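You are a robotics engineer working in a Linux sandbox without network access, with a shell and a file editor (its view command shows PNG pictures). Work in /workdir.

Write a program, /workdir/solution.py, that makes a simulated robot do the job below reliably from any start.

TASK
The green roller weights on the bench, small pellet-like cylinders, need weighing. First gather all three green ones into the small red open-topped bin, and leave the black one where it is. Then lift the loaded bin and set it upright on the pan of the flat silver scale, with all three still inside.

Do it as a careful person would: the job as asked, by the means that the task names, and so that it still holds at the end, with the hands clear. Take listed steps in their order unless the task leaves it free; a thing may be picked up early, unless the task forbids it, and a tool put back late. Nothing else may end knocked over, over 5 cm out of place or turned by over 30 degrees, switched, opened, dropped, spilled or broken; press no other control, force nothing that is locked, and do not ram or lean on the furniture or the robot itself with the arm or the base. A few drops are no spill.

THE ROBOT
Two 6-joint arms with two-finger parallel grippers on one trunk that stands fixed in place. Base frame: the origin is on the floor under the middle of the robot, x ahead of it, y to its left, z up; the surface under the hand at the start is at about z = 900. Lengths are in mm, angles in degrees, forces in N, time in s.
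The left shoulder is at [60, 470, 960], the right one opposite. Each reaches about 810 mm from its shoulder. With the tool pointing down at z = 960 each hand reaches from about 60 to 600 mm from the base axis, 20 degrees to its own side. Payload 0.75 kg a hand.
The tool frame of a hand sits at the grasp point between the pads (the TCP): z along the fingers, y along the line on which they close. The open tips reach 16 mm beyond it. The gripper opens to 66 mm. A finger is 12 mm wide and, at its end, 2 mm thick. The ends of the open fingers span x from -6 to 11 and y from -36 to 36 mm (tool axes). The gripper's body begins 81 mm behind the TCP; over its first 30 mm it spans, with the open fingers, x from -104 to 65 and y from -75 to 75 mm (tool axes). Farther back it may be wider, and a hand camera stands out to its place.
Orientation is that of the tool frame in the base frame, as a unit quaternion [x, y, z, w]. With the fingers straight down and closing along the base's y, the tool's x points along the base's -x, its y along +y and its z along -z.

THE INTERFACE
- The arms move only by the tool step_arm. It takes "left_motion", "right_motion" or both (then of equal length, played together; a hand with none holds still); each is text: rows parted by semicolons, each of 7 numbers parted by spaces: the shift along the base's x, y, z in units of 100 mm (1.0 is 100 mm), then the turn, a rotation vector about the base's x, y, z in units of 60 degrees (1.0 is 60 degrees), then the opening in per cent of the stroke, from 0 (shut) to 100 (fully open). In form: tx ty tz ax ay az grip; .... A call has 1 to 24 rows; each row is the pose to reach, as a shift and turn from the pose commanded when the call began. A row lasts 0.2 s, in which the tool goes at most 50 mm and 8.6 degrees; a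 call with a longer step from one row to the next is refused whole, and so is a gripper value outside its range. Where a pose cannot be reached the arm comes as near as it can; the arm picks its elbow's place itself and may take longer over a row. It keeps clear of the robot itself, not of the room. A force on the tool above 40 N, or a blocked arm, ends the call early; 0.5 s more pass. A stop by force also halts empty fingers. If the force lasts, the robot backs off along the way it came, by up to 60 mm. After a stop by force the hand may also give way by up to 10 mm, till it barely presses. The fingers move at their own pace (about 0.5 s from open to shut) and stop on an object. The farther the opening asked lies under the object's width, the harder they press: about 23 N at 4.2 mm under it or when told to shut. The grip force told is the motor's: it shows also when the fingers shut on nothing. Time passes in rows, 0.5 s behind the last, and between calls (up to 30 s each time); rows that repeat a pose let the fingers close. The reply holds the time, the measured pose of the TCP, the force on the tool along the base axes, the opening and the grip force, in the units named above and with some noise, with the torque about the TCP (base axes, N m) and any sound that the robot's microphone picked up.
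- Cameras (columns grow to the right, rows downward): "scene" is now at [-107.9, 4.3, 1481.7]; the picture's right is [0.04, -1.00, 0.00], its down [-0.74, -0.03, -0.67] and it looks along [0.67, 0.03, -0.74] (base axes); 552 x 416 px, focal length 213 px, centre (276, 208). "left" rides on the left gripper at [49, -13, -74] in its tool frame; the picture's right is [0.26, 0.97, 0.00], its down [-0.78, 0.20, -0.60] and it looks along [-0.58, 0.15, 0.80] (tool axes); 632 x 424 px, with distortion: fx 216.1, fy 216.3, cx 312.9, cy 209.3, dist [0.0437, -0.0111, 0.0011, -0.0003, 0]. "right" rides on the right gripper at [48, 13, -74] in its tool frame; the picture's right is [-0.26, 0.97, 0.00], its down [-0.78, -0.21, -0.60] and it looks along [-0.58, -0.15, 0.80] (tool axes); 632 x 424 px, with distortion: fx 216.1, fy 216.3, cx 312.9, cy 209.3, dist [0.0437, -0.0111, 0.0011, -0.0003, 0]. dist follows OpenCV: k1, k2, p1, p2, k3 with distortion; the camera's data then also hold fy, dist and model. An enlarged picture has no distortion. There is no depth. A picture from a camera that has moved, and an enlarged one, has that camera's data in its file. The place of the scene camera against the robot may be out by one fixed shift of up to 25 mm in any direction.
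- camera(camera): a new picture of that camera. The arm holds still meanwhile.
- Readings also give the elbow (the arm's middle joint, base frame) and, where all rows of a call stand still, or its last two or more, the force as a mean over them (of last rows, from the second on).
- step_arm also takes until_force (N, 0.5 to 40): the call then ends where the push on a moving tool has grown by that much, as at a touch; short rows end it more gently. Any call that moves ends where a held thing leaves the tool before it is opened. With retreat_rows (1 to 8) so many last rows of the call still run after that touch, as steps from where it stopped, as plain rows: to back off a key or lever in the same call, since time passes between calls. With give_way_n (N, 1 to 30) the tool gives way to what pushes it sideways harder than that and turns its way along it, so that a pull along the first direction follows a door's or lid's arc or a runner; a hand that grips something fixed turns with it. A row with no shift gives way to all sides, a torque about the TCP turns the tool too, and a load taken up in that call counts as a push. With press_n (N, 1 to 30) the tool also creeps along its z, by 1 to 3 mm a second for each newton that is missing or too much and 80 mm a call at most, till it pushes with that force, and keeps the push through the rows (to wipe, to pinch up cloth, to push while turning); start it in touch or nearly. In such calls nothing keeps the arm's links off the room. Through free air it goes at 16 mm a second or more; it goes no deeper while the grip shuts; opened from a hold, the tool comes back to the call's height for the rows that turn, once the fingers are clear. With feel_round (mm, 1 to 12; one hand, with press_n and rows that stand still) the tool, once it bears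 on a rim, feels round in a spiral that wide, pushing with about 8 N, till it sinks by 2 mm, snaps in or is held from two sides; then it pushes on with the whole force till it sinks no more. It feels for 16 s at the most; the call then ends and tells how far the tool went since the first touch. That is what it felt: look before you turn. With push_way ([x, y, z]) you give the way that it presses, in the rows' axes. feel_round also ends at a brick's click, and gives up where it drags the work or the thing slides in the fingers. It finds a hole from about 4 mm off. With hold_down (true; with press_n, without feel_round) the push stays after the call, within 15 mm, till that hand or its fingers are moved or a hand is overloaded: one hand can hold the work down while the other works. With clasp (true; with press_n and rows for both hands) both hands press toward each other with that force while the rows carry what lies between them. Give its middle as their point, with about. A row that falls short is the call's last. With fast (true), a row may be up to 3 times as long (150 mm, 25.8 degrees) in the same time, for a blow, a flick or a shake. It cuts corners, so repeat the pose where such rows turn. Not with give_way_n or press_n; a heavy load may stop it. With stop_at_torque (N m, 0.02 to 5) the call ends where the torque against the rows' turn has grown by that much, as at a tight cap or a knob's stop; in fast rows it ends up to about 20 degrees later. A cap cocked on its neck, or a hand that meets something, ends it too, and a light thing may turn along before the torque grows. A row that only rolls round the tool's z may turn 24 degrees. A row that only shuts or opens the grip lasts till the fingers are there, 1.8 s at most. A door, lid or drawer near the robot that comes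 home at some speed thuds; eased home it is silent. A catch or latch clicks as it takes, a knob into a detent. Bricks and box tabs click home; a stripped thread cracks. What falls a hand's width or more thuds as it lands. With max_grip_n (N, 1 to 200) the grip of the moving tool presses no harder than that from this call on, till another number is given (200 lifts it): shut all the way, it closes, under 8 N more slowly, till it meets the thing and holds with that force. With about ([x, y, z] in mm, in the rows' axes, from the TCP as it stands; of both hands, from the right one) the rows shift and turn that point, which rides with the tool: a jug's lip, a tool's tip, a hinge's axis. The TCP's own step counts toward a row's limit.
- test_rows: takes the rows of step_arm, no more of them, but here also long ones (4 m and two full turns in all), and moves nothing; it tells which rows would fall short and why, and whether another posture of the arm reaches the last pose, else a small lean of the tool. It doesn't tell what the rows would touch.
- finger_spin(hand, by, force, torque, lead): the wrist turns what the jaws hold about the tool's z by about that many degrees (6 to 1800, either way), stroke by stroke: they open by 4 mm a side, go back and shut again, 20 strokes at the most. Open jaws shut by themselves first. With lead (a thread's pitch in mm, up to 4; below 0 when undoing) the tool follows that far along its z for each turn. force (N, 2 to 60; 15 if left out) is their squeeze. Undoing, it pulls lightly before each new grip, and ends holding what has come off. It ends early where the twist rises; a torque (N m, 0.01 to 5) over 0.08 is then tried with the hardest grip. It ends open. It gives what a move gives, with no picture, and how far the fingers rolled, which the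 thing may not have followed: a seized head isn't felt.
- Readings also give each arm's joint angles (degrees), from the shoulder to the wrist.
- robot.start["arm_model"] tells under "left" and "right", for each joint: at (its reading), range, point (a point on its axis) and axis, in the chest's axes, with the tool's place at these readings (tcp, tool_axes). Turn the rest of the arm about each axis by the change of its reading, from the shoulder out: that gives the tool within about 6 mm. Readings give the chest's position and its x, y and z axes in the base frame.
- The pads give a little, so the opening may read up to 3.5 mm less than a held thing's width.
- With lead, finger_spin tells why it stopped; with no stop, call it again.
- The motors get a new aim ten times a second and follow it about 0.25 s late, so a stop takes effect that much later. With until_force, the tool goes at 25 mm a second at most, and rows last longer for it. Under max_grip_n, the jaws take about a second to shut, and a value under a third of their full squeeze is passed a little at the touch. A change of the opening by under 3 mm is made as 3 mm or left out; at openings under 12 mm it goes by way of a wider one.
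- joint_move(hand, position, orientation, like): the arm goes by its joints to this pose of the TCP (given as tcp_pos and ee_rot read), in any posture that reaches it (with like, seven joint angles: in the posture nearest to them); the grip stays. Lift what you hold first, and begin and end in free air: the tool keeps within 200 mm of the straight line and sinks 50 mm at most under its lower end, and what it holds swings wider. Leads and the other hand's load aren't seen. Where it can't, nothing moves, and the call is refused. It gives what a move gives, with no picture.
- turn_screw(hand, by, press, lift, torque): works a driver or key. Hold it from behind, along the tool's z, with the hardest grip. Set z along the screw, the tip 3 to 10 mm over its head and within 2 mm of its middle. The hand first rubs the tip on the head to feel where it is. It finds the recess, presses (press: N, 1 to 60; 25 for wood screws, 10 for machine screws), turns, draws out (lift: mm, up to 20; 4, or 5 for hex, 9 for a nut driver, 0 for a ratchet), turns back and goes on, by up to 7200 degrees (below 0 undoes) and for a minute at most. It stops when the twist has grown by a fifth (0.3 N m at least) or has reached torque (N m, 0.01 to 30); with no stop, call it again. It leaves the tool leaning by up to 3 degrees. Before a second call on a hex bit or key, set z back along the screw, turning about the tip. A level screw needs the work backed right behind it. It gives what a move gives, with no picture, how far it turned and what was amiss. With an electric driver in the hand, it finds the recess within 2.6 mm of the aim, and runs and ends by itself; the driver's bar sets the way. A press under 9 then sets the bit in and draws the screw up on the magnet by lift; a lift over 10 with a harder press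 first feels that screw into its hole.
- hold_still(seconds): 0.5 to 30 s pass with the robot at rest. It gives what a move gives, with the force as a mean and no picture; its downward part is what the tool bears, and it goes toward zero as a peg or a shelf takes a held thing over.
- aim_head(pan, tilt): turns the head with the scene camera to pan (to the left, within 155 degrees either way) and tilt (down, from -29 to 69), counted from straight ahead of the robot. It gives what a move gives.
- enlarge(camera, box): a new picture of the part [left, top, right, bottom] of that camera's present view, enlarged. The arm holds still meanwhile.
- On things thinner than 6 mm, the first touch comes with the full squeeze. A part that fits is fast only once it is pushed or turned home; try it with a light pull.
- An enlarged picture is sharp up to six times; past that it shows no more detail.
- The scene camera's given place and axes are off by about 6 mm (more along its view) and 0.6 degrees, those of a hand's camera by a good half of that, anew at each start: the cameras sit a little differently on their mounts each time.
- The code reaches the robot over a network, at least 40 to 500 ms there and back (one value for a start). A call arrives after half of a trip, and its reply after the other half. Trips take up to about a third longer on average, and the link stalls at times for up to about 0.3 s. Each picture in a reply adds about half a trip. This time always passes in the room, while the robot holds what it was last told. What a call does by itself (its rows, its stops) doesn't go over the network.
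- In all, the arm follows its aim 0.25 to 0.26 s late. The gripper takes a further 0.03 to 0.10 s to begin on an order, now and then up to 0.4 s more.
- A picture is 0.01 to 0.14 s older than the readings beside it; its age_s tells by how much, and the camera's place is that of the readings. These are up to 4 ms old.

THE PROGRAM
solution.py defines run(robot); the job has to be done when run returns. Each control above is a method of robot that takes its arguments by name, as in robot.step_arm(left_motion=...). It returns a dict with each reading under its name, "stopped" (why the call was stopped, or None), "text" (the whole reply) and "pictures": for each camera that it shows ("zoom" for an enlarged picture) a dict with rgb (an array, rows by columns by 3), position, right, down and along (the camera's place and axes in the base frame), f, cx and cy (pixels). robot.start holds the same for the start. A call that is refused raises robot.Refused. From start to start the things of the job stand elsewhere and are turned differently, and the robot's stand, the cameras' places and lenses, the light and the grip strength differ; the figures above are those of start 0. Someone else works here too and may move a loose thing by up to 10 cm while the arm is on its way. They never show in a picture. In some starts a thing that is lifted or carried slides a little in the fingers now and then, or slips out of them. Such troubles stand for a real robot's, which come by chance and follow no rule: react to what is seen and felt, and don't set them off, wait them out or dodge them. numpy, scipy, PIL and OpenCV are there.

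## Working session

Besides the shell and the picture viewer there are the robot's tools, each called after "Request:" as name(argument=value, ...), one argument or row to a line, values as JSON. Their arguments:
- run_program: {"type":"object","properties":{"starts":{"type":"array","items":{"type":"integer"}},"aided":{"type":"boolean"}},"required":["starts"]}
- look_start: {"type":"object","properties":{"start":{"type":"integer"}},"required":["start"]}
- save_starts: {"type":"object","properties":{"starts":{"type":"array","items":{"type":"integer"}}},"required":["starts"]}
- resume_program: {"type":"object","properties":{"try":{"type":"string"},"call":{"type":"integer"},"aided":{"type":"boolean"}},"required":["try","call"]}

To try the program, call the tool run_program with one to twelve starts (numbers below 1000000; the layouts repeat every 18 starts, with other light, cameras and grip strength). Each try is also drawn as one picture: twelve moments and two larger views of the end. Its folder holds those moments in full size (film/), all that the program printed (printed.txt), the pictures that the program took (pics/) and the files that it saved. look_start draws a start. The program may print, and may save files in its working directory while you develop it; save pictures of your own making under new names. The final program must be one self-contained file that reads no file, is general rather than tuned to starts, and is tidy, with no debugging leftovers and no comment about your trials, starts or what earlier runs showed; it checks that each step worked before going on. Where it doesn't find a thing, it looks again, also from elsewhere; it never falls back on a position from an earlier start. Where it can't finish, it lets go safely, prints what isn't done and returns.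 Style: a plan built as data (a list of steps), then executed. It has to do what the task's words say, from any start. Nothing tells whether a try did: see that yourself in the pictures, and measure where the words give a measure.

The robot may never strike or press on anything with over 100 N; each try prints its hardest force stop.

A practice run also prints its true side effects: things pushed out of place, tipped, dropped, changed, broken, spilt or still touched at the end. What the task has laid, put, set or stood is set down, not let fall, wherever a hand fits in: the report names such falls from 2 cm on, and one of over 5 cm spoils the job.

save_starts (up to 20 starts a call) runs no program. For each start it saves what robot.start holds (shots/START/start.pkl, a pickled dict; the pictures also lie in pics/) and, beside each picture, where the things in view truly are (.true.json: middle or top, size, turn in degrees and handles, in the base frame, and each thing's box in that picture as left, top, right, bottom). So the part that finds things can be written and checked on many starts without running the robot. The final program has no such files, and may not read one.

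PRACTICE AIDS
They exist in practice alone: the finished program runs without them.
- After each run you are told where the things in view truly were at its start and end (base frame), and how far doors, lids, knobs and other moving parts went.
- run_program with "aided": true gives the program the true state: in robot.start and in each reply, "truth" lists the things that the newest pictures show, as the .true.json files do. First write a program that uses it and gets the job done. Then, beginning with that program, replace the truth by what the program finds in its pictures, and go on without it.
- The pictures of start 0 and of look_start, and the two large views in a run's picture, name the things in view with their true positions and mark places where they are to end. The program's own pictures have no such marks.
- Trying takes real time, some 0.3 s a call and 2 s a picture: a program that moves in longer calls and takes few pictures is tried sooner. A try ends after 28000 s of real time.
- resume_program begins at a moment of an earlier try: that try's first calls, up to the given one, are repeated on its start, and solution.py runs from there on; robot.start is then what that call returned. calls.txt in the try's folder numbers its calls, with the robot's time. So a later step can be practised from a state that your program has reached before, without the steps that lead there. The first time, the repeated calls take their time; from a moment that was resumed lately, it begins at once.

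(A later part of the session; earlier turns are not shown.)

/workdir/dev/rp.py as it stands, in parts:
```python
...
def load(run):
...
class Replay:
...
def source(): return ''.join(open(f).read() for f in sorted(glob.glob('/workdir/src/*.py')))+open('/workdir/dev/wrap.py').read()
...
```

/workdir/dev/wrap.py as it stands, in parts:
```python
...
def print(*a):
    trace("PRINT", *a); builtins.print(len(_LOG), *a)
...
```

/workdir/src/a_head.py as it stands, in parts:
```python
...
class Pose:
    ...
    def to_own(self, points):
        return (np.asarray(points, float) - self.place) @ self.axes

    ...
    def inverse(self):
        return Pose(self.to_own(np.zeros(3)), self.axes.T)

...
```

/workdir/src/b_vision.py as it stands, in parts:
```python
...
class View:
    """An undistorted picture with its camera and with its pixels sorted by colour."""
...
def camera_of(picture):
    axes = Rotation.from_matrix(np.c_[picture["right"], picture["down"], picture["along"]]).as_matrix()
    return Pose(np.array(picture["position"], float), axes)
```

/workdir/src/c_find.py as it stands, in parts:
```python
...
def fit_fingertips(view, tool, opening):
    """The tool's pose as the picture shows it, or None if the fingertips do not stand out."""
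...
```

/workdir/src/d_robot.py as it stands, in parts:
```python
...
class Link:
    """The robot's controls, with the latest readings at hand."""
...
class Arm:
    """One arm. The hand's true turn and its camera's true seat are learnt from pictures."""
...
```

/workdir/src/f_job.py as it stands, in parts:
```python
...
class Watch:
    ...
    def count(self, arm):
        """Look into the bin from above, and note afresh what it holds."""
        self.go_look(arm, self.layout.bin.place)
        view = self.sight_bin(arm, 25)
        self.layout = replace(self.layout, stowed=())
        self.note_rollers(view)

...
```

View /workdir/m1.png

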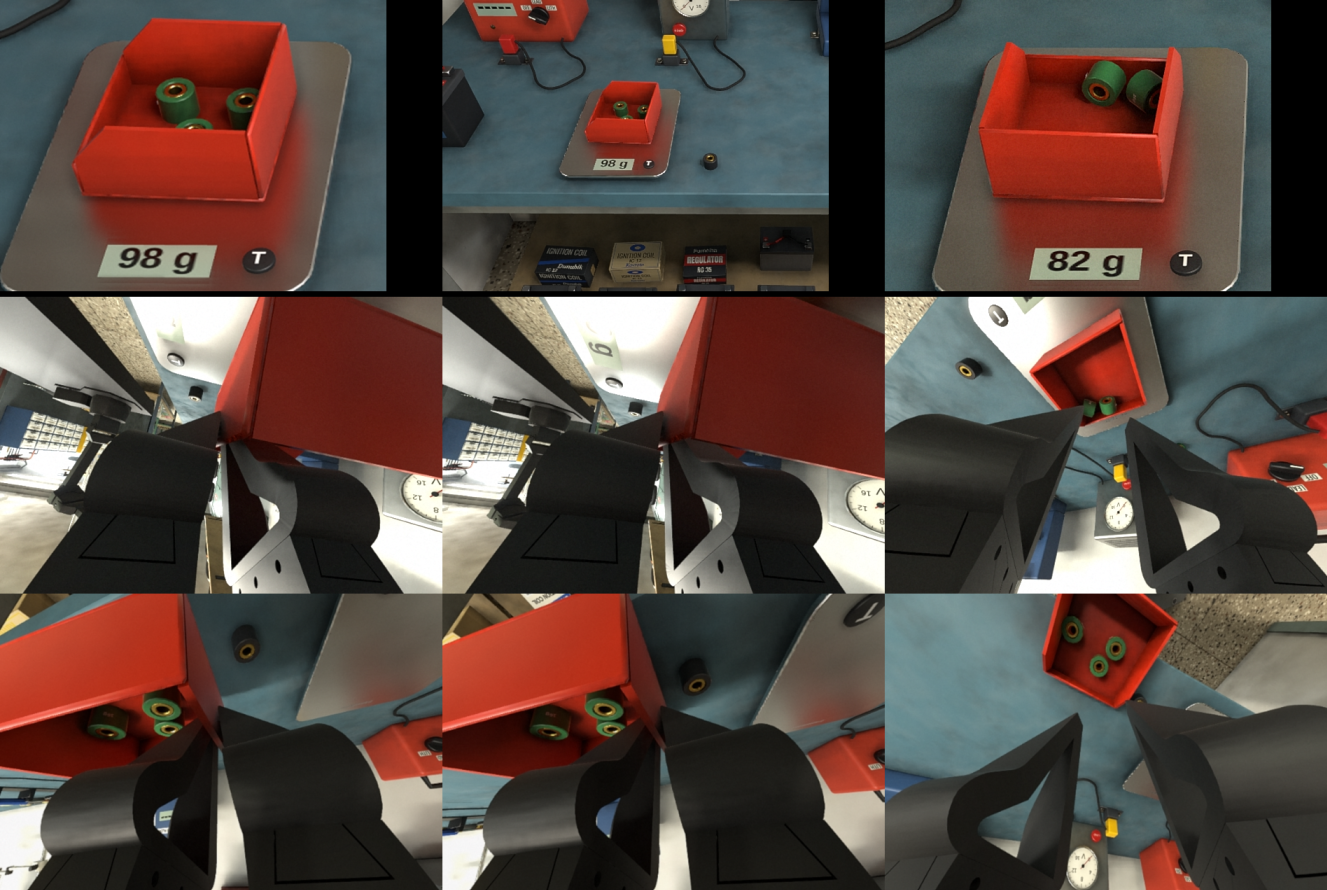

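```bash
cd /workdir; cat > dev/fric.py <<'E'
import sys; sys.path.insert(0,'dev')
from rp import *
from scipy.spatial.transform import Rotation as R
np.set_printoptions(precision=2,suppress=True,linewidth=170)
run=sys.argv[1]; h=sys.argv[2]
start,log=pickle.load(open(f'runs/{run}/log.pkl','rb'))
m=start['arm_model'][h]
if len(sys.argv)>5:
  for k,v in m.items(): print(k,v)
ch=np.array(start['chest position'])
def fk(q):
    P=np.array(m['point'],float); A=np.array(m['axis'],float); t=np.array(m['tcp'],float)
    for i in range(7):
        if np.linalg.norm(A[i])<.1: continue
        r=R.from_rotvec(A[i]*np.radians(q[i]-m['at'][i])); o=P[i].copy()
        P[i+1:]=r.apply(P[i+1:]-o)+o if i<6 else P[i+1:]; A[i+1:]=r.apply(A[i+1:]) if i<6 else A[i+1:]; t=r.apply(t-o)+o
    J=np.c_[np.cross(A,t-P)*np.pi/180,A].T
    return t+ch,J[:,[0,1,3,4,5,6]]
cp=np.array(start[h+'_tcp_pos'],float); cr=R.from_quat(start[h+'_ee_rot']); q0=np.array(start[h+'_joint angles'])
for i,(n,k,r) in enumerate(log):
    if n!='step_arm' or h+'_motion' not in k: continue
    row=np.array(k[h+'_motion'].split(';')[-1].split(),float); cp=cp+row[:3]*100; cr=R.from_rotvec(row[3:6]*60,degrees=True)*cr
    q=np.array(r[h+'_joint angles']); t,J=fk(q); p=np.array(r[h+'_tcp_pos'])
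    e=np.r_[cp-p,(cr*R.from_quat(r[h+'_ee_rot']).inv()).as_rotvec(degrees=True)]
    if int(sys.argv[3])<=i+1<=int(sys.argv[4]): print(i+1,'dq',np.round((q-q0)[[0,1,3,4,5,6]],1),'gap',np.linalg.solve(J,e),'e',np.round(e[:3],1),'fk%.1f'%np.linalg.norm(t-p))
    q0=q
E
python3 dev/fric.py 006_start7 right 0 112 v
```

```text
at [50.01, 8.03, 0.0, 64.64, -0.1, 107.97, 49.91]
range [[-175.0, 175.0], [-104.0, 70.0], [0.0, 0.0], [2.0, 178.0], [-175.0, 175.0], [-105.0, 126.0], [-175.0, 175.0]]
point [[60.0, -470.0, -48.0], [60.0, -470.0, 0.0], [60.0, -470.0, 0.0], [124.8, -392.7, 288.7], [247.5, -246.4, 348.3], [308.9, -173.3, 378.1], [308.3, -174.3, 273.3]]
axis [[0.0, 0.0, 1.0], [-0.7662, 0.6426, 0.0], [0.0, 0.0, 0.0], [-0.7662, 0.6426, 0.0], [0.6135, 0.7314, 0.2978], [-0.7658, 0.643, -0.0017], [-0.0059, -0.0097, -0.9999]]
slides [False, False, False, False, False, False, False]
tcp [307.8, -175.2, 178.3]
tool_axes [[-1.0, -0.0005, 0.0051], [-0.0006, 1.0, -0.0097], [-0.0051, -0.0097, -0.9999]]
2 dq [-27.6 -27.7  29.8   0.9  -2.1 -50.4] gap [ 0.66 -0.98  1.29 -0.69 -0.77  0.28] e [-3.1 -0.8 -2.4] fk0.5
8 dq [  3.8  55.8 -47.3  -0.5 -33.9   0.2] gap [ 0.52  0.76 -1.84 -1.18  0.47  0.63] e [2.9 3.2 3.5] fk0.1
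10 dq [  1.6   5.5 -11.   -2.9   5.7   0. ] gap [ 0.6   0.69 -1.75 -1.44  0.48  0.93] e [1.9 2.7 3.6] fk0.6
12 dq [ -1.4 -60.5  57.1  -1.2  28.8   2.7] gap [ 0.83 -0.83  1.12 -0.91 -0.45  0.53] e [-3.2 -1.  -1.9] fk0.3
22 dq [  1.7  58.9 -53.5   0.2 -29.9  -2.1] gap [ 0.48  0.48 -1.36 -0.96  0.22  0.61] e [1.7 3.1 3.6] fk0.5
24 dq [ 14.  -36.1  60.1  -1.4 -23.4   2.7] gap [ 0.49 -1.07  0.18 -1.07 -0.6   1.02] e [-0.2  1.1  8.3] fk0.7
26 dq [-0.2  1.8  2.2  0.3 -6.7  0.1] gap [ 0.44  0.79  0.04 -1.61 -0.63  1.45] e [ 2.   1.2 -5.4] fk0.2
27 dq [ 0.   1.8  0.2 -0.3 -0.4  0. ] gap [ 0.39  1.05 -0.63 -1.64 -0.01  1.68] e [ 3.2  1.6 -4.1] fk0.2
29 dq [-0.2  4.2  0.  -0.3 -3.4  0.5] gap [ 0.38  0.99 -1.2  -1.74  0.07  1.69] e [ 5.1  3.3 -0.5] fk0.3
30 dq [ 0.   0.2 -0.1 -0.3 -0.9  0.1] gap [ 0.53  0.97 -1.18 -1.78  0.25  2.05] e [ 3.8  3.8 -0.7] fk0.4
32 dq [ 0.   2.7 -0.3 -0.1 -1.9  0.1] gap [ 0.35  1.12 -1.32 -1.47 -0.15  1.87] e [ 5.6  4.6 -0.9] fk0.3
34 dq [-0.1  0.2 -0.2  0.3 -0.2 -0.1] gap [ 0.44  0.97 -1.17 -1.87  0.09  1.99] e [ 4.6  3.5 -0.9] fk0.4
35 dq [  0.1 -11.4  -0.9   1.   14.3  -1.4] gap [ 0.5  -1.17 -0.83 -1.36 -0.16  1.39] e [ 2.7  2.5 14.8] fk0.6
36 dq [ 0.  -2.3  0.   0.2  0.1  0. ] gap [ 0.51 -0.98 -0.69 -1.45 -0.34  1.34] e [ 2.5  2.1 12.8] fk0.2
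37 dq [-16.7  31.6 -43.2  11.4   1.2 -20.3] gap [ 0.33  0.38 -1.01 -1.09 -0.14  0.85] e [3. 2. 3.] fk0.8
39 dq [ 0.3  4.1  0.  -0.1 -3.6 -0.3] gap [ 0.63  0.32 -0.9  -1.83 -0.82  1.22] e [3.9 3.8 3.9] fk1.1
40 dq [ 0.3  0.   0.1 -0.5 -1.8 -0.2] gap [ 0.62  0.23 -0.68 -1.92 -0.06  1.64] e [1.2 2.6 1.9] fk0.5
41 dq [ 0.1  0.   0.  -0.2  1.   0.2] gap [ 0.59  0.19 -0.9  -1.82  0.12  1.88] e [1.4 2.6 3.6] fk0.5
43 dq [ 0.4  5.5 -4.2  0.  -0.9  0.3] gap [ 0.47  0.45 -1.49 -1.26 -0.31  1.46] e [4.2 4.3 5.8] fk0.5
44 dq [ 0.   0.5 -0.6  0.4 -0.9  0. ] gap [ 0.45  0.35 -1.17 -1.27 -0.25  1.16] e [3.1 3.5 4.5] fk0.8
45 dq [ 0.3  5.7 -6.   0.   0.7 -0.1] gap [ 0.47  0.21 -0.94 -1.58 -0.43  1.38] e [3.  2.9 4.6] fk0.8
46 dq [ 0.   0.   0.  -0.2 -0.4  0.1] gap [ 0.47  0.35 -1.27 -1.5   0.22  1.56] e [2.1 2.9 4.2] fk0.7
47 dq [ -1.5 -16.   14.7   1.    3.1  -1.5] gap [ 0.35 -2.21  0.12 -1.43 -0.21  1.22] e [-1.1 -0.7 23. ] fk0.2
48 dq [-0.1 -2.2  0.6  0.   0.2 -0.2] gap [ 0.31 -2.23  0.27 -1.42 -0.59  1.13] e [-0.9 -1.3 22.7] fk0.4
49 dq [  3.5   5.5 -18.3 -12.2  19.8  20.2] gap [ 0.54  1.11 -2.48 -1.34  1.24  0.83] e [2.3 2.6 3.3] fk0.2
51 dq [ 16.  -14.2  32.6   2.3 -14.    0.4] gap [ 0.41 -1.47 -0.36 -0.97 -0.15  0.95] e [ 0.1  1.5 16.6] fk0.3
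53 dq [-0.2  0.   1.8  0.3 -5.6  0. ] gap [ 0.1   0.69 -0.3  -0.9  -0.34  0.69] e [ 2.9  0.8 -4. ] fk0.1
54 dq [-0.4  2.1  0.2  0.4 -0.6 -0.5] gap [ 0.21  0.86 -0.66 -1.14  0.29  0.77] e [ 2.3  0.6 -4.3] fk0.5
56 dq [-0.1  3.9 -0.3  0.  -2.2  0. ] gap [ 0.37  0.99 -1.62 -1.45 -0.02  1.04] e [5.3 4.8 0.9] fk0.5
57 dq [ 0.   0.6 -0.3 -0.3 -1.3  0.1] gap [ 0.56  0.74 -1.48 -1.56  0.06  1.24] e [3.6 5.4 2.3] fk0.7
59 dq [ 0.2  2.4 -1.3 -0.2 -1.1  0.2] gap [ 0.47  0.92 -1.68 -1.3   0.17  1.26] e [4.  5.7 1.6] fk0.9
61 dq [ 0.1  0.1 -0.2  0.   0.  -0.1] gap [ 0.5   0.85 -1.62 -1.44  0.34  1.5 ] e [3.5 5.1 1.6] fk0.5
62 dq [  0.  -10.5   1.2   0.1  10.4  -0.2] gap [ 0.47 -1.5  -0.36 -1.15  0.25  1.  ] e [-1.   0.5 16.3] fk0.7
63 dq [ 0.  -2.3  0.6  0.3  0.6 -0.5] gap [ 0.41 -1.61  0.06 -1.28 -0.3   1.2 ] e [-0.6 -0.5 15.1] fk0.6
64 dq [-20.2   8.9 -12.4   1.9  -2.8  -3.4] gap [ 0.4   0.66 -1.45 -1.38  0.14  1.27] e [4.4 2.1 3.1] fk0.4
66 dq [ 0.1  5.7 -3.1 -0.1 -0.6 -0.2] gap [ 0.64  0.63 -1.55 -1.67  0.09  1.03] e [4.1 4.  3.9] fk0.9
67 dq [ 0.4  0.1 -0.4 -0.5 -0.3 -0.4] gap [ 0.58  0.56 -1.37 -1.46  0.29  1.17] e [2.9 3.5 3.1] fk0.8
69 dq [ 0.5  4.1 -1.  -0.8 -3.1  1. ] gap [ 0.28  0.77 -1.7  -1.37  0.27  1.18] e [5.3 1.6 3. ] fk0.2
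70 dq [-0.2  0.5 -0.8  0.   0.1  0. ] gap [ 0.18  0.55 -1.4  -1.22  0.27  1.18] e [4.5 0.5 3.3] fk0.6
71 dq [ 0.   4.  -3.1  0.  -1.4  0. ] gap [ 0.24  1.11 -1.4  -1.4   0.3   1.53] e [ 4.   0.6 -3.1] fk0.3
72 dq [ 0.   0.1 -0.1  0.1 -0.3  0. ] gap [ 0.27  1.56 -1.3  -1.45  0.6   1.68] e [ 2.5  0.1 -9.4] fk0.5
73 dq [ 0.   0.1  0.   0.   0.  -0.1] gap [ 0.33  1.95 -1.11 -1.56  0.85  2.  ] e [  0.8  -0.2 -15.6] fk0.7
74 dq [ 0.   0.  -0.1  0.   0.  -0.2] gap [ 0.27  1.89 -0.99 -1.56  0.78  2.06] e [  0.9  -0.9 -15.7] fk0.5
75 dq [ -0.4 -10.8   8.8   0.3   5.4   0.1] gap [ 0.44 -1.95 -0.18 -1.52  0.48  1.63] e [-1.3 -0.3 20.8] fk0.2
76 dq [ 0.1 -3.  -0.3 -0.1  1.1  0. ] gap [ 0.48 -2.08 -0.68 -1.47 -0.09  1.05] e [ 0.4  0.9 26.4] fk0.7
77 dq [  4.    6.3 -19.2  -2.6  15.2   3.8] gap [ 0.32  0.25 -1.   -0.9   0.26  0.73] e [1.4 1.2 3.9] fk0.4
79 dq [ -3.5 -53.7  47.3   1.7  33.6   0.4] gap [ 0.61 -0.91  1.17 -0.76 -0.43  0.69] e [-3.5 -1.6 -1.9] fk0.4
83 dq [  0.8  49.7 -36.2  -0.1 -37.7  -0.4] gap [ 0.59  0.25 -0.86 -1.15 -0.07  0.96] e [1.8 3.5 3.4] fk0.6
85 dq [16.7  5.9 -6.6 -1.   0.6  0.2] gap [ 0.54  0.35 -1.18 -1.3   0.41  0.89] e [0.8 2.7 3.8] fk0.5
87 dq [ 0.   4.  -0.1 -0.4 -3.7 -0.1] gap [ 0.33  0.59 -1.37 -1.24  0.39  0.89] e [2.7 2.  2.5] fk0.8
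89 dq [-0.1  3.8 -1.5  0.  -2.   0.2] gap [ 0.22  0.92 -2.19 -1.18  0.63  0.78] e [4.7 2.6 3.8] fk0.4
90 dq [-0.1  0.5 -0.9  0.   0.2  0. ] gap [ 0.2   0.78 -1.88 -1.16  0.42  0.81] e [4.5 2.2 3.5] fk0.4
92 dq [-0.2  2.9 -1.6  0.1 -1.2  0. ] gap [ 0.27  0.96 -2.18 -1.15  0.5   0.77] e [4.4 3.2 3.2] fk0.4
94 dq [ 0.   0.2 -0.3  0.  -0.1 -0.1] gap [ 0.36  0.73 -1.73 -1.32  0.34  0.92] e [3.4 3.  3.1] fk0.3
95 dq [  0.  -10.6   4.6   0.2   7.4  -0.4] gap [ 0.34 -2.1  -0.09 -1.09  0.19  0.66] e [-1.1 -1.  22.7] fk0.1
96 dq [ 0.  -2.4  0.7  0.   0.6  0. ] gap [ 0.32 -2.14 -0.01 -1.06 -0.12  0.6 ] e [-1.1 -1.1 22.8] fk0.4
97 dq [-13.5  -3.7   7.4   1.6  -4.1  -3.7] gap [ 0.29 -1.73 -0.37 -1.13 -0.05  0.88] e [ 0.2 -0.6 20.4] fk0.3
99 dq [ 0.4  0.4  0.7 -1.6 -3.8  1.1] gap [ 0.48  0.59 -0.53 -1.23  0.1   1.04] e [ 1.1  2.  -2.5] fk0.4
100 dq [ 0.2  2.6  0.2 -0.1  0.1  0.3] gap [ 0.44  0.64 -1.55 -1.14  0.63  1.  ] e [2.7 2.7 2.9] fk1.0
101 dq [ 0.   0.3 -0.4  0.1 -0.5  0. ] gap [ 0.42  0.35 -1.   -1.14  0.43  1.09] e [1.6 1.9 2.6] fk0.8
103 dq [ 0.   3.4 -0.7  0.  -2.5  0. ] gap [ 0.3   0.61 -1.31 -0.97  0.01  0.94] e [4.  2.6 2.4] fk1.0
104 dq [ 0.   0.2 -0.2  0.  -0.4  0. ] gap [ 0.25  0.57 -1.39 -0.92 -0.21  0.9 ] e [5.  2.8 3.7] fk0.5
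105 dq [-0.1  3.6 -1.7  0.1 -2.8  0. ] gap [ 0.25  1.17 -1.94 -0.87  0.49  0.88] e [ 4.6  2.7 -0.4] fk0.5
106 dq [ 0.   0.2 -0.2  0.1  0.   0. ] gap [ 0.34  1.53 -2.08 -1.15  0.97  1.04] e [ 3.5  2.3 -4.1] fk0.7
107 dq [ 0.   0.4 -0.7  0.1  0.7  0.2] gap [ 0.47  1.53 -1.61 -1.44  0.95  0.96] e [ 1.6  1.9 -7.2] fk1.1
108 dq [-0.1  0.  -0.2  0.   0.1  0.1] gap [ 0.52  1.52 -1.6  -1.43  0.85  0.77] e [ 1.6  2.5 -7. ] fk0.7
109 dq [ 0.  -9.   3.6  0.   8.1 -0.7] gap [ 0.27 -2.08  0.16 -0.93  0.08  0.65] e [-1.4 -0.9 20.5] fk0.6
110 dq [-0.2 -3.   0.4  0.4  0.  -0.2] gap [ 0.29 -2.08  0.08 -1.06  0.04  1.04] e [-1.9 -1.4 20.8] fk0.6
111 dq [ -1.8   8.3 -21.8  -1.8  17.5   3.1] gap [ 0.21  0.25 -0.85 -1.01  0.04  0.67] e [ 2.3 -0.3  3. ] fk0.6
```

```bash
cd /workdir; python3 dev/fric.py 006_start3 left 82 95; python3 dev/fric.py 006_start7 left 150 163; python3 - <<'E'
import pickle
s,log=pickle.load(open('/workdir/runs/006_start3/log.pkl','rb'))
for i in (86,87,89,90,91,92,93):
    n,k,r=log[i-1]; print(i,k['left_motion'].count(';')+1,k['left_motion'].split(';')[-1],r['left_tcp_pos'],r['left_contact_force'],r['time_s'])
print([l for l in log[89][2]['text'].split('\n') if not l.startswith(('left','right','chest'))])
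E
```

```text
82 dq [  0.  -10.1   1.4  -0.9  10.4   1.7] gap [ 0.38 -1.7  -0.4  -1.59 -0.03  1.36] e [ 1.   0.4 18.2] fk0.6
83 dq [-0.2 -2.6  0.2 -0.3  0.5  0.3] gap [ 0.46 -1.58 -0.   -1.6  -0.27  1.26] e [-0.3  1.  14.8] fk0.8
84 dq [ -6.5  19.  -33.2 -12.3  20.7  32.5] gap [ 0.23  1.45 -3.05 -0.93  1.69  0.79] e [ 3.2 -1.9  2.6] fk0.5
86 dq [ 0.   8.3 -8.9 -1.   4.   1. ] gap [ 0.41  1.71 -3.61 -0.61  2.02  0.35] e [ 0.7 -3.7  2.3] fk0.2
87 dq [ 0.1  0.6 -0.8  0.   0.8 -0.1] gap [ 0.43  1.2  -2.78 -0.31  1.32 -0.01] e [-0.2 -4.7  3.1] fk1.2
89 dq [-0.8  0.6  8.8  1.9 -9.9 -1.4] gap [ 0.1  -1.33 -1.7  -0.42  1.    0.17] e [ 2.5 -1.8 24.1] fk0.6
90 dq [-0.4 -2.2  4.4  0.2 -4.1 -0.1] gap [ 0.16 -1.07 -2.18 -0.69  1.33  0.66] e [ 3.2 -2.2 24.1] fk0.6
91 dq [-0.6  1.3 -4.5  0.2  1.6 -0.2] gap [ 0.32  1.14 -2.43 -0.84  0.96  0.59] e [ 2.7 -3.5  2.2] fk0.8
92 dq [ 0.   1.9 -0.2 -0.5 -0.5  0.1] gap [ 0.48  1.2  -2.21 -0.58  1.    0.49] e [ 0.3 -4.9 -0. ] fk0.2
93 dq [ 0.2  0.1  0.   0.  -0.2  0. ] gap [ 0.45  1.34 -2.24 -0.32  1.37  0.42] e [-0.8 -4.3 -1.9] fk0.6
94 dq [0.  0.1 0.  0.2 0.4 0. ] gap [ 0.46  1.15 -2.22 -0.58  0.99  0.47] e [ 0.6 -4.7  0.5] fk0.5
95 dq [ 1.5 -5.8 -3.1  0.  11.4  0.2] gap [ 0.57 -1.55 -1.45 -0.81  0.63  0.83] e [-1.5 -2.9 24.8] fk0.2
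152 dq [-31.  -16.3  25.1  16.4  11.8 -35.3] gap [-0.09 -2.06 -0.36 -0.17  0.16 -0.26] e [-0.1  1.2 20.8] fk0.4
154 dq [ 0.7  0.   4.2  0.4 -4.4 -3.7] gap [ 0.28 -1.96 -0.1  -0.52 -0.7   0.45] e [ 0.7 -1.  17.7] fk0.2
156 dq [ 0.2  0.   1.4  0.6 -2.1 -1.2] gap [ 0.37 -0.51 -0.55 -0.74 -0.28  0.55] e [ 0.9 -2.2  6.7] fk0.4
157 dq [ 0.2  0.6  0.  -0.1  0.2  0. ] gap [ 0.31  0.29 -1.02 -0.79 -0.05  0.69] e [ 2.4 -2.6  2. ] fk0.2
158 dq [ 0.   0.4 -0.4  0.2  0.2  0.2] gap [ 0.27  0.85 -1.26 -1.11  0.1   0.79] e [ 3.1 -2.1 -2.5] fk0.6
159 dq [ 0.   0.3 -0.1 -0.4  0.   0.3] gap [ 0.22  0.44 -1.05 -0.59 -0.04  0.39] e [ 3.  -2.4  1.1] fk0.6
160 dq [-5.5 -5.1  0.3 -1.8  8.3  0.6] gap [ 0.   -1.77 -0.39 -0.78  0.11  0.48] e [ 0.1  1.7 15.9] fk0.3
161 dq [-0.5 -2.1  0.3 -0.3  0.7  0.3] gap [ 0.23 -1.76 -0.19 -0.71 -0.4   0.39] e [-0.4  0.3 14.8] fk0.1
162 dq [ 15.9  16.6 -46.1 -46.   26.8  81.9] gap [-0.05  1.08 -2.46  0.03  1.36  0.04] e [ 1.9 -0.9  2.8] fk0.4
86 8 0.1050 -0.1023 -0.3630 0.0461 0.0348 0.0129 0.0000 [509.8, 56.3, 984.2] [-19.5, 19.2, -6.9] 164.0
87 3 -0.0217 -0.0197 -0.0028 -0.0010 0.0050 -0.0098 0.0000 [508.6, 55.3, 983.1] [-22.5, 22.6, -8.4] 165.6
89 7 0.0923 -0.0044 -0.3129 -0.0407 -0.0090 -0.0194 0.0000 [515.1, 52.0, 930.9] [24.3, -24.1, 2.5] 168.4
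90 3 0.0270 0.0281 0.0000 -0.0199 -0.0206 0.0062 0.0000 [517.1, 55.2, 930.9] [22.2, -22.8, 2.1] 169.9
91 5 0.1052 -0.0336 -0.0865 0.0022 -0.0009 0.0063 0.0000 [528.1, 53.1, 944.1] [-22.1, 19.0, -6.3] 171.8
92 6 -0.0048 -0.0126 -0.2185 0.0201 0.0176 -0.0037 0.0000 [530.0, 53.2, 924.5] [-4.8, 6.1, 1.9] 173.8
93 3 -0.0238 -0.0136 -0.0225 0.0010 0.0064 -0.0041 0.0000 [528.8, 51.3, 924.1] [1.3, -1.5, 4.2] 175.3
['time_s: 169.9', 'head pan, tilt: [0.0, 44.9]']
```

```bash
cd /workdir; cat > dev/fric2.py <<'E'
import sys; sys.path.insert(0,'dev')
from rp import *
from scipy.spatial.transform import Rotation as R
from scipy.optimize import least_squares
np.set_printoptions(precision=2,suppress=True,linewidth=170)
def data(run,h):
    start,log=pickle.load(open(f'runs/{run}/log.pkl','rb')); m=start['arm_model'][h]; P=np.array(m['point'],float)
    S=P[1]+start['chest position']; l1=np.linalg.norm(P[3]-P[1]); l2=np.linalg.norm(P[5]-P[3]); l3=np.linalg.norm(m['tcp']-P[5])
    def ik(p,r):
        w=p-l3*r.apply([0,0,1])-S; d=np.linalg.norm(w); rr=np.hypot(*w[:2])
        a=np.arctan2(w[2],rr)+np.arccos(np.clip((l1*l1+d*d-l2*l2)/(2*l1*d),-1,1)); b=np.pi-np.arccos(np.clip((l1*l1+l2*l2-d*d)/(2*l1*l2),-1,1))
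        return np.degrees([np.arctan2(w[1],w[0]),-a,b])
    cp=np.array(start[h+'_tcp_pos'],float); cr=R.from_quat(start[h+'_ee_rot']); out=[]
    for i,(n,k,r) in enumerate(log):
        if n!='step_arm' or h+'_motion' not in k: continue
        rows=np.array([x.split() for x in k[h+'_motion'].split(';')],float)
        ps=cp+rows[:,:3]*100; rs=[R.from_rotvec(x[3:6]*60,degrees=True)*cr for x in rows]; cp,cr=ps[-1],rs[-1]
        p=np.array(r[h+'_tcp_pos']); rr=R.from_quat(r[h+'_ee_rot'])
        out.append((i+1,ps,rs,p,rr,np.array(r[h+'_joint angles']),np.array(r[h+'_elbow'])))
    return ik,out,S,l1,l2,l3
if __name__=='__main__':
  for run,h in (('006_start7','right'),('006_start3','left'),('006_start9','right'),('006_start13','right'),('006_start3','right'),('006_start9','left')):
    ik,D,S,l1,l2,l3=data(run,h); D=D[:75]
    Q=np.array([ik(d[3],d[4]) for d in D]); dQ=np.diff(Q,axis=0,prepend=Q[:1])
    rT=np.array([np.hypot(*(d[3]-S)[:2]) for d in D]); rE=np.array([np.hypot(*(d[6]-S)[:2]) for d in D])
    def sim(x,show=False):
        g=np.zeros(2); res=[]; q=Q[0,1:].copy(); 
        for n,d in enumerate(D):
            qc=np.array([ik(p+x[:3],R.from_rotvec(x[3:6],degrees=True)*r) for p,r in zip(d[1][-6:],d[2][-6:])])[:,1:]
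            lev=np.array([rT[n],rT[n]-rE[n]])/500
            c=x[6:8]+x[8:10]*(lev-1); w=x[10:12]+x[12:14]*(lev-1)
            for k in qc: q=np.clip(q,k-c-w,k-c+w)
            e=q-Q[n,1:]; res.append(e*[1,1]*lev*500*np.pi/180 if n else e*0); q=Q[n,1:].copy()
            if show: print(d[0],dQ[n,1:],qc[-1]-Q[n,1:],e)
        return np.r_[np.ravel(res),x[:3]*.1,x[3:6]*1.]
    s=least_squares(sim,np.r_[np.zeros(10),1,1,0,0],loss='soft_l1',max_nfev=12,diff_step=None)
    r=s.fun[:-6].reshape(-1,2)
    print(run,h,'e0',s.x[:6],'c',s.x[6:10],'w',s.x[10:14],'rms mm',r.std(0),'max',abs(r).max(0))
    if run=='006_start3' and h=='left' and len(sys.argv)>1: sim(s.x,True)
E
python3 dev/fric2.py v
```

```text
006_start7 right e0 [ 4.15  3.17 12.5   1.34 -2.54  0.89] c [-1.25 -0.24 -1.34  2.15] w [ 1.    0.41  0.97 -0.01] rms mm [3.06 1.97] max [12.64 10.25]
006_start3 left e0 [ 2.12 -2.02 10.39 -1.64 -1.68 -1.77] c [-1.21 -0.59 -1.17  0.17] w [ 1.01  0.41  0.93 -0.02] rms mm [1.99 2.11] max [5.61 6.62]
1 [0. 0.] [-0.9  -0.62] [ 0.23 -0.35]
8 [ 50.56 -37.82] [-0.52 -0.6 ] [-0.28  0.45]
10 [ 0.03 -0.05] [-1.12 -0.06] [-0.03  0.16]
12 [-51.72  38.08] [-1.22 -0.31] [-0.09 -0.04]
22 [ 49.17 -33.8 ] [ 0.01 -1.3 ] [ 0.25 -0.26]
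24 [ 6.79 -6.07] [ 0.06 -1.57] [ 0.32 -0.53]
26 [ 9.25 -8.5 ] [-0.28 -1.11] [-0.   -0.07]
28 [ 4.92 -4.6 ] [-0.38 -0.92] [-0.1   0.11]
30 [ 4.81 -5.41] [-0.39 -0.92] [-0.1   0.12]
32 [ 0.29 -0.58] [-0.68 -0.34] [-0.29  0.58]
33 [-15.87  14.88] [-2.8  -0.21] [-0.03 -0.  ]
34 [-2.31  0.71] [-2.65 -0.64] [ 0.11 -0.43]
35 [-3.81  5.12] [-1.59 -0.52] [-0.11  0.52]
37 [ 5.75 -4.14] [-0.25 -1.24] [ 0.01 -0.2 ]
38 [ 1.7  -1.65] [-0.27 -1.08] [-0.01 -0.04]
40 [ 4.   -0.92] [-0.28 -1.11] [-0.01 -0.07]
41 [ 0.42 -0.54] [-0.4 -1. ] [-0.13  0.05]
42 [ 4.45 -3.71] [-0.26 -0.93] [0.02 0.12]
43 [ 0.11 -0.09] [-0.16 -0.92] [0.12 0.09]
44 [ 0.12 -0.28] [-0.18 -0.65] [0.1  0.28]
45 [ 0.11 -0.23] [-0.29 -0.42] [-0.02  0.23]
46 [-12.84   9.05] [-2.43 -0.57] [ 0.26 -0.35]
47 [-1.69 -0.1 ] [-2.73 -0.83] [-0.06  0.1 ]
48 [-1.64 -0.97] [-2.17 -1.33] [ 0.04 -0.28]
50 [-53.23  37.12] [-1.18 -0.23] [-0.05  0.04]
71 [ 39.72 -10.78] [-0.02 -1.14] [ 0.2  -0.09]
73 [ 4.73 -0.41] [-0.4  -0.66] [-0.17  0.38]
75 [ 3.54 -0.34] [-0.25 -0.97] [-0.02  0.08]
76 [ 0.39 -0.71] [-0.23 -0.98] [0.   0.07]
78 [ 2.68 -0.67] [ 0.1  -1.29] [ 0.34 -0.25]
79 [ 0.51 -0.76] [ 0.14 -1.29] [ 0.38 -0.24]
81 [ 0.14 -0.18] [-0.   -1.12] [ 0.24 -0.07]
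82 [-10.15   1.31] [-2.5  -0.44] [-0.1  -0.02]
83 [-2.69  0.33] [-2.34 -0.11] [0.04 0.1 ]
84 [ 18.98 -33.06] [ 0.11 -2.09] [ 0.36 -1.03]
86 [ 8.36 -8.92] [-0.14 -1.69] [ 0.12 -0.63]
87 [ 0.64 -1.08] [-0.67 -0.8 ] [-0.42  0.26]
89 [0.52 9.02] [-2.85 -0.32] [-0.52 -0.09]
90 [-2.2   4.44] [-2.49 -0.97] [ 0.22 -0.75]
91 [ 1.45 -4.85] [-0.56 -0.66] [-0.3   0.39]
92 [ 1.95 -0.16] [-0.65 -0.19] [-0.38  0.16]
93 [-0.06  0.22] [-0.51 -0.21] [0.06 0.01]
94 [ 0.19 -0.02] [-0.7  -0.18] [-0.19  0.04]
95 [-5.73 -3.32] [-2.8  -0.66] [-0.17  0.4 ]
96 [-2.37 -0.1 ] [-2.56 -0.87] [0.06 0.1 ]
97 [-1.45 -0.17] [-1.73 -1.19] [ 0.27 -0.13]
99 [-59.18  51.36] [-1.02 -0.3 ] [ 0.11 -0.03]
122 [ 40.51 -13.02] [-0.45 -0.66] [-0.23  0.38]
124 [ 4.56 -0.47] [-0.43 -0.72] [-0.2   0.33]
126 [ 3.88 -0.95] [-0.26 -1.02] [-0.03  0.03]
128 [ 3.22 -1.49] [-0.13 -0.99] [0.11 0.06]
130 [ 0.14 -0.14] [-0.26 -0.86] [-0.02  0.14]
131 [-10.49   1.58] [-2.31 -0.58] [ 0.1  -0.13]
132 [-2.01 -0.  ] [-2.43 -0.19] [-0.04  0.03]
133 [ 18.48 -28.04] [-0.21 -1.36] [ 0.05 -0.31]
135 [ 3.72 -0.73] [-0.37 -0.99] [-0.11  0.05]
136 [ 0.55 -0.88] [-0.5  -0.84] [-0.24  0.2 ]
138 [ 5.85 -5.35] [-0.19 -1.42] [ 0.08 -0.37]
139 [ 0.86 -1.53] [-0.2  -1.48] [ 0.07 -0.43]
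140 [ 4.39 -3.5 ] [-0.33 -1.05] [-0.06 -0.  ]
141 [-0.08  0.22] [-0.26 -1.27] [ 0.08 -0.22]
142 [-9.    4.09] [-3.01  0.33] [-0.28  0.57]
143 [-2.59  1.36] [-3.1  0.5] [-0.4   0.72]
144 [-4.2 -4.6] [-0.74 -0.12] [0.22 0.93]
146 [-12.47  40.07] [-2.37  0.29] [-0.01  0.5 ]
148 [ 6.04 -5.53] [-0.25 -0.95] [0.01 0.09]
149 [ 2.32 -1.93] [-0.27 -0.87] [-0.01  0.16]
151 [ 5.8  -5.23] [-0.19 -1.1 ] [ 0.08 -0.07]
152 [-0.03  0.15] [-0.16 -1.25] [ 0.11 -0.22]
153 [-0.04 -5.58] [-1.7  -0.98] [0.04 0.05]
154 [-0.2  -0.23] [-3.11 -0.39] [-0.29  0.23]
155 [-1.69  0.43] [-2.78 -0.31] [ 0.04 -0.1 ]
158 [-19.37  29.18] [-2.47  0.07] [-0.06  0.28]
160 [-0.05  1.96] [-0.81 -0.37] [ 0.05 -0.16]
161 [ 1.6  -0.33] [-0.64 -0.66] [-0.42  0.33]
006_start9 right e0 [ 0.17 -0.68  6.56 -0.75 -1.22  2.6 ] c [-1.09 -1.91 -1.18 -2.85] w [1.03 0.96 1.08 1.54] rms mm [2.89 2.61] max [ 8.92 11.09]
006_start13 right e0 [ 0.63 -0.93  7.01  0.75 -0.97  1.41] c [-1.36  0.13 -1.87  1.4 ] w [ 1.11  0.15  0.97 -0.74] rms mm [1.59 2.09] max [5.94 8.19]
006_start3 right e0 [-7.76 -1.13  0.84 -1.02  0.12  0.75] c [-1.64 -0.37 -0.82 -2.34] w [1.18 0.86 0.73 1.45] rms mm [2.33 2.28] max [6.98 9.76]
006_start9 left e0 [-8.29 -2.28  4.47 -0.94  1.12 -3.14] c [-1.6  -1.01  0.04 -4.02] w [1.17 0.61 1.45 0.85] rms mm [1.94 1.78] max [5.57 5.8 ]
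```

```bash
cd /workdir; awk '$1<25 || ($1>76 && $1<86)|| ($1>120 && $1<171)' runs/006_start9/trace.txt | grep -v sink | cut -c1-170; echo; awk '$1<20 || ($1>100 && $1<114)' runs/006_start13/trace.txt | cut -c1-170; python3 dev/rp.py m1.png 3 0.7 006_start13:109,112,19 006_start9:81,23,85
```

```text
0 line up the cameras
7   scene bin [527.0 -138.8 900.7] [1.1 2.0 0.96]
7   scale [464.1 139.7 918.0] [-0.60 0.95]
7   greens ([392.0 -131.5 909.0] 0.89 False) ([403.6 -74.4 909.0] 0.81 False) ([403.6 -75.2 909.0] 0.81 False) ([623.3 -179.8 909.0] 0.18 False)
9   hand bin right [503.0 -157.8 1029.7] [517.7 -116.1 895.5] [-9.2 22.7 -4.5] [-0.97 0.49 -4.6] 0.96
11   hand bin right [501.3 -126.6 1029.7] [516.8 -114.7 896.2] [-2.1 -0.75 -0.17] [0.05 -0.32 -0.05] 0.97
14   hand bin left [454.9 -39.1 1016.0] [514.2 -119.3 896.4] [-1.9 -4.5 0.31] [1.2 -2.1 4.0] 0.94
16   hand bin left [457.5 -52.7 1020.4] [510.1 -121.7 896.4] [0.22 0.35 0.14] [0.03 -0.06 0.14] 0.94
18   scene bin [527.0 -138.9 900.0] [1.1 2.0 0.96]
18 registered [-10.9 24.1 -4.6] 896.11 [-2.5 0.21 0.00] [0.63 -0.69 0.00]
18 take stock
21   scene bin [515.6 -114.7 896.5] [1.1 1.9 0.96]
21   scale [453.0 164.2 914.1] [-0.61 0.97]
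21   greens ([381.0 -107.5 905.1] 0.88 False) ([392.6 -50.0 905.1] 0.86 False) ([392.6 -50.5 905.1] 0.85 False) ([382.4 -108.3 905.1] 0.84 False) ([612.6 -155.7 905.1] 0.
23   hand bin right [493.6 -134.5 1026.5] [516.8 -115.3 896.2] [1.2 -0.61 0.07] [-0.00 -0.06 -4.5] 0.96
23   hand greens ([614.5 -163.5 905.1] 0.28 False False)
79   hand bin right [499.5 -123.3 1051.0] [511.1 -112.0 896.3] [2.7 0.81 -0.36] [1.2 -0.46 -0.52] 0.95
79   hand greens ([611.6 -165.3 905.1] 0.72 False False) ([511.1 -99.6 908.0] 0.58 False True) ([537.6 -131.3 908.0] 0.65 False True)
79 pick up a roller
79   pick merit 10.00
81 PRINT pick up a roller: the roller is not where it was
81 set down what is held
81 take stock
85   scene bin [509.4 -114.6 896.6] [0.84 1.7 0.95]
85   scale [453.0 164.2 914.1] [-0.60 0.97]
85   greens ([537.2 -128.2 908.1] 0.44 False) ([537.2 -127.5 908.1] 0.41 False) ([612.6 -155.7 905.1] 0.26 False) ([509.6 -98.0 908.1] 0.23 False)
121   hand bin right [459.6 -116.7 974.5] [508.9 -114.6 894.8] [-0.12 0.04 0.17] [0.68 -0.21 0.03] 0.93
124   gripped 1.90
128   held bin [509.0 -114.5 933.9] [0.32 0.50 2.1] [0.55 -2.6 0.33] 1.88 0.94
128 leave it for the other hand
130   held bin [387.8 -76.1 943.2] [0.32 -0.20 -1.2] [-1.2 -0.74 -0.27] 3.63 0.90
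132   held bin [381.3 -77.5 908.0] [0.05 -0.02 -1.3] [-1.7 -2.4 -0.11] 3.17 0.91
140   hand bin right [390.4 -65.1 1046.8] [383.5 -73.8 898.3] [-0.51 2.2 2.2] [2.0 1.1 -0.37] 0.94
140   hand greens ([358.1 -85.5 910.6] 0.93 False True) ([405.3 -106.1 910.6] 0.69 False True) ([395.4 -66.9 910.6] 0.63 False True)
140 lift the bin
143   hand bin left [371.3 -7.7 1011.0] [381.6 -86.3 895.7] [-4.7 -7.4 -2.9] [1.1 -1.4 3.8] 0.96
145   hand bin left [385.8 -34.4 974.4] [380.5 -85.9 897.7] [1.7 2.6 0.70] [-0.33 0.22 -0.41] 0.94
148   gripped 2.00
152   held bin [381.5 -88.0 936.0] [-0.30 -1.8 -0.18] [-0.43 -0.34 0.60] 0.66 0.94
152 set it on the pan
153   scale again [-0.34 -2.2 0.00]
155   held bin [471.8 159.8 952.1] [0.26 -0.21 0.13] [-0.56 -0.09 0.11] 1.39 0.94
159   held bin [469.2 162.7 922.5] [-0.55 -0.62 -0.68] [0.04 0.31 -1.0] 0.59 0.95
167   hand bin left [468.7 161.7 1063.2] [463.7 165.7 913.2] [-7.0 3.7 -0.96] [0.72 -0.67 3.5] 0.95
167   hand greens ([440.0 143.1 925.2] 0.77 False True) ([459.9 180.2 925.2] 0.70 False True) ([492.8 151.7 925.2] 0.60 False True)
167 set down what is held
167 take stock

0 line up the cameras
7   scene bin [471.7 -74.3 901.1] [-113.4 2.6 0.98]
7   scale [406.1 221.9 918.0] [-0.16 0.93]
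7   greens ([335.3 -67.4 909.0] 0.80 False) ([306.9 16.9 909.0] 0.76 False) ([336.0 -67.9 909.0] 0.74 False) ([306.3 17.3 909.0] 0.72 False) ([573.1 -90.7 909.0] 0.15 Fal
9   hand bin right [459.6 -84.6 1033.3] [475.2 -75.0 899.0] [3.5 -0.65 -0.95] [2.7 -0.75 -2.8] 0.97
11   hand bin right [465.3 -85.3 1014.3] [473.4 -80.9 898.7] [0.12 0.31 0.14] [0.09 0.31 -0.06] 0.97
14   hand bin left [434.7 -30.9 1016.3] [477.6 -103.6 902.4] [3.6 -22.5 3.7] [-1.3 -4.7 1.3] 0.95
16   hand bin left [429.7 -45.6 998.9] [467.6 -102.7 899.7] [-0.37 -1.6 2.0] [1.3 -1.1 0.56] 0.95
18   scene bin [472.2 -74.4 899.6] [-113.4 2.7 0.98]
18 registered [2.3 -6.7 -2.4] 898.72 [-4.7 3.4 0.00] [-1.6 2.3 0.00]
18 take stock
102   sink 4 [0.78 0.21 -0.86] [0.27 -0.07 -0.54]
104   sink 2 [-0.56 0.54 -1.5] [-0.12 -0.06 0.09]
109   hand bin right [463.7 -90.9 1055.1] [473.7 -86.0 898.6] [-0.11 -3.4 -0.29] [-0.74 -1.9 1.0] 0.95
109   hand greens ([465.4 -95.4 910.5] 0.83 False True) ([495.1 -90.3 910.5] 0.67 False True) ([466.3 -59.2 910.5] 0.67 False True)
109 lift the bin
112   hand bin left [423.2 -7.2 1011.2] [447.5 -112.3 904.1] [-21.2 -28.2 5.6] [0.52 2.5 0.12] 0.92
112 PRINT lift the bin: the bin was moved
112 set down what is held
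112 take stock
```

```bash
cd /workdir; cat > dev/t_seat.py <<'E'
import sys; sys.path.insert(0,'dev')
from rp import *
exec(source())
np.set_printoptions(precision=1,suppress=True)
run=sys.argv[1]; start,log,names=load(run)
for h in ('left','right'):
    rb=Replay(run); a=Arm(Link(rb),h); w=66; n=0
    for i,e in enumerate(log):
        if not e: continue
        if h+'_grip_width' in e[2]: w=e[2][h+'_grip_width']; J=e[2][h+'_joint angles']
        if e[0]=='camera' and e[1]['camera']==h and w>25 and n<7:
            p=e[2]['pictures'][h]; read=camera_of(p)@a.given_seat.inverse(); v=View(p,camera_of(p)); s=fit_fingertips(v,read,w); n+=1
            builtins.print(h,i,w,None if s is None else read.to_own(s.place),J)
E
python3 dev/t_seat.py 006_start13
```

```text
left 14 65.9 [-1.6 -0.7  0.2] [53.2, 36.7, 0.0, 48.5, -0.2, 65.1, -0.1]
left 16 65.9 [-1.7 -0.8  0.5] [55.2, 33.4, 0.0, 60.1, -3.4, 49.7, 1.1]
left 112 30.0 None [62.2, 25.1, 0.0, 77.8, -45.2, 44.3, 60.3]
left 121 30.0 None [61.6, 25.2, 0.0, 76.5, -41.1, 45.7, 56.2]
left 130 30.0 None [61.5, 25.7, 0.0, 75.5, -40.6, 46.1, 55.6]
left 139 30.0 None [61.7, 25.2, 0.0, 76.6, -42.5, 45.4, 57.2]
left 148 30.0 None [61.4, 25.4, 0.0, 76.0, -40.5, 46.1, 55.4]
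right 9 65.9 [ 3.3 -1.7 -3.3] [43.9, 36.8, 0.0, 40.7, 0.0, 92.5, 0.4]
right 11 65.9 [ 3.4 -1.7 -3.5] [43.1, 36.6, 0.0, 44.6, 1.1, 88.5, -0.3]
right 23 65.9 [ 3.3 -1.7 -3.3] [42.7, 32.4, 0.0, 49.0, 1.5, 86.6, 0.1]
right 25 45.9 [ 3.7 -1.6 -4. ] [53.9, 11.2, 0.0, 89.5, 2.0, 63.5, -1.5]
right 29 45.9 [ 3.6 -1.6 -3.9] [54.5, 12.5, 0.0, 93.0, 1.9, 57.8, -1.1]
right 32 45.9 [ 3.5 -1.6 -3.5] [54.4, 15.8, 0.0, 94.2, 2.1, 53.3, -1.3]
right 35 45.9 [ 3.  -1.6 -1.6] [54.4, 18.0, 0.0, 94.8, 2.1, 49.7, -1.4]
```

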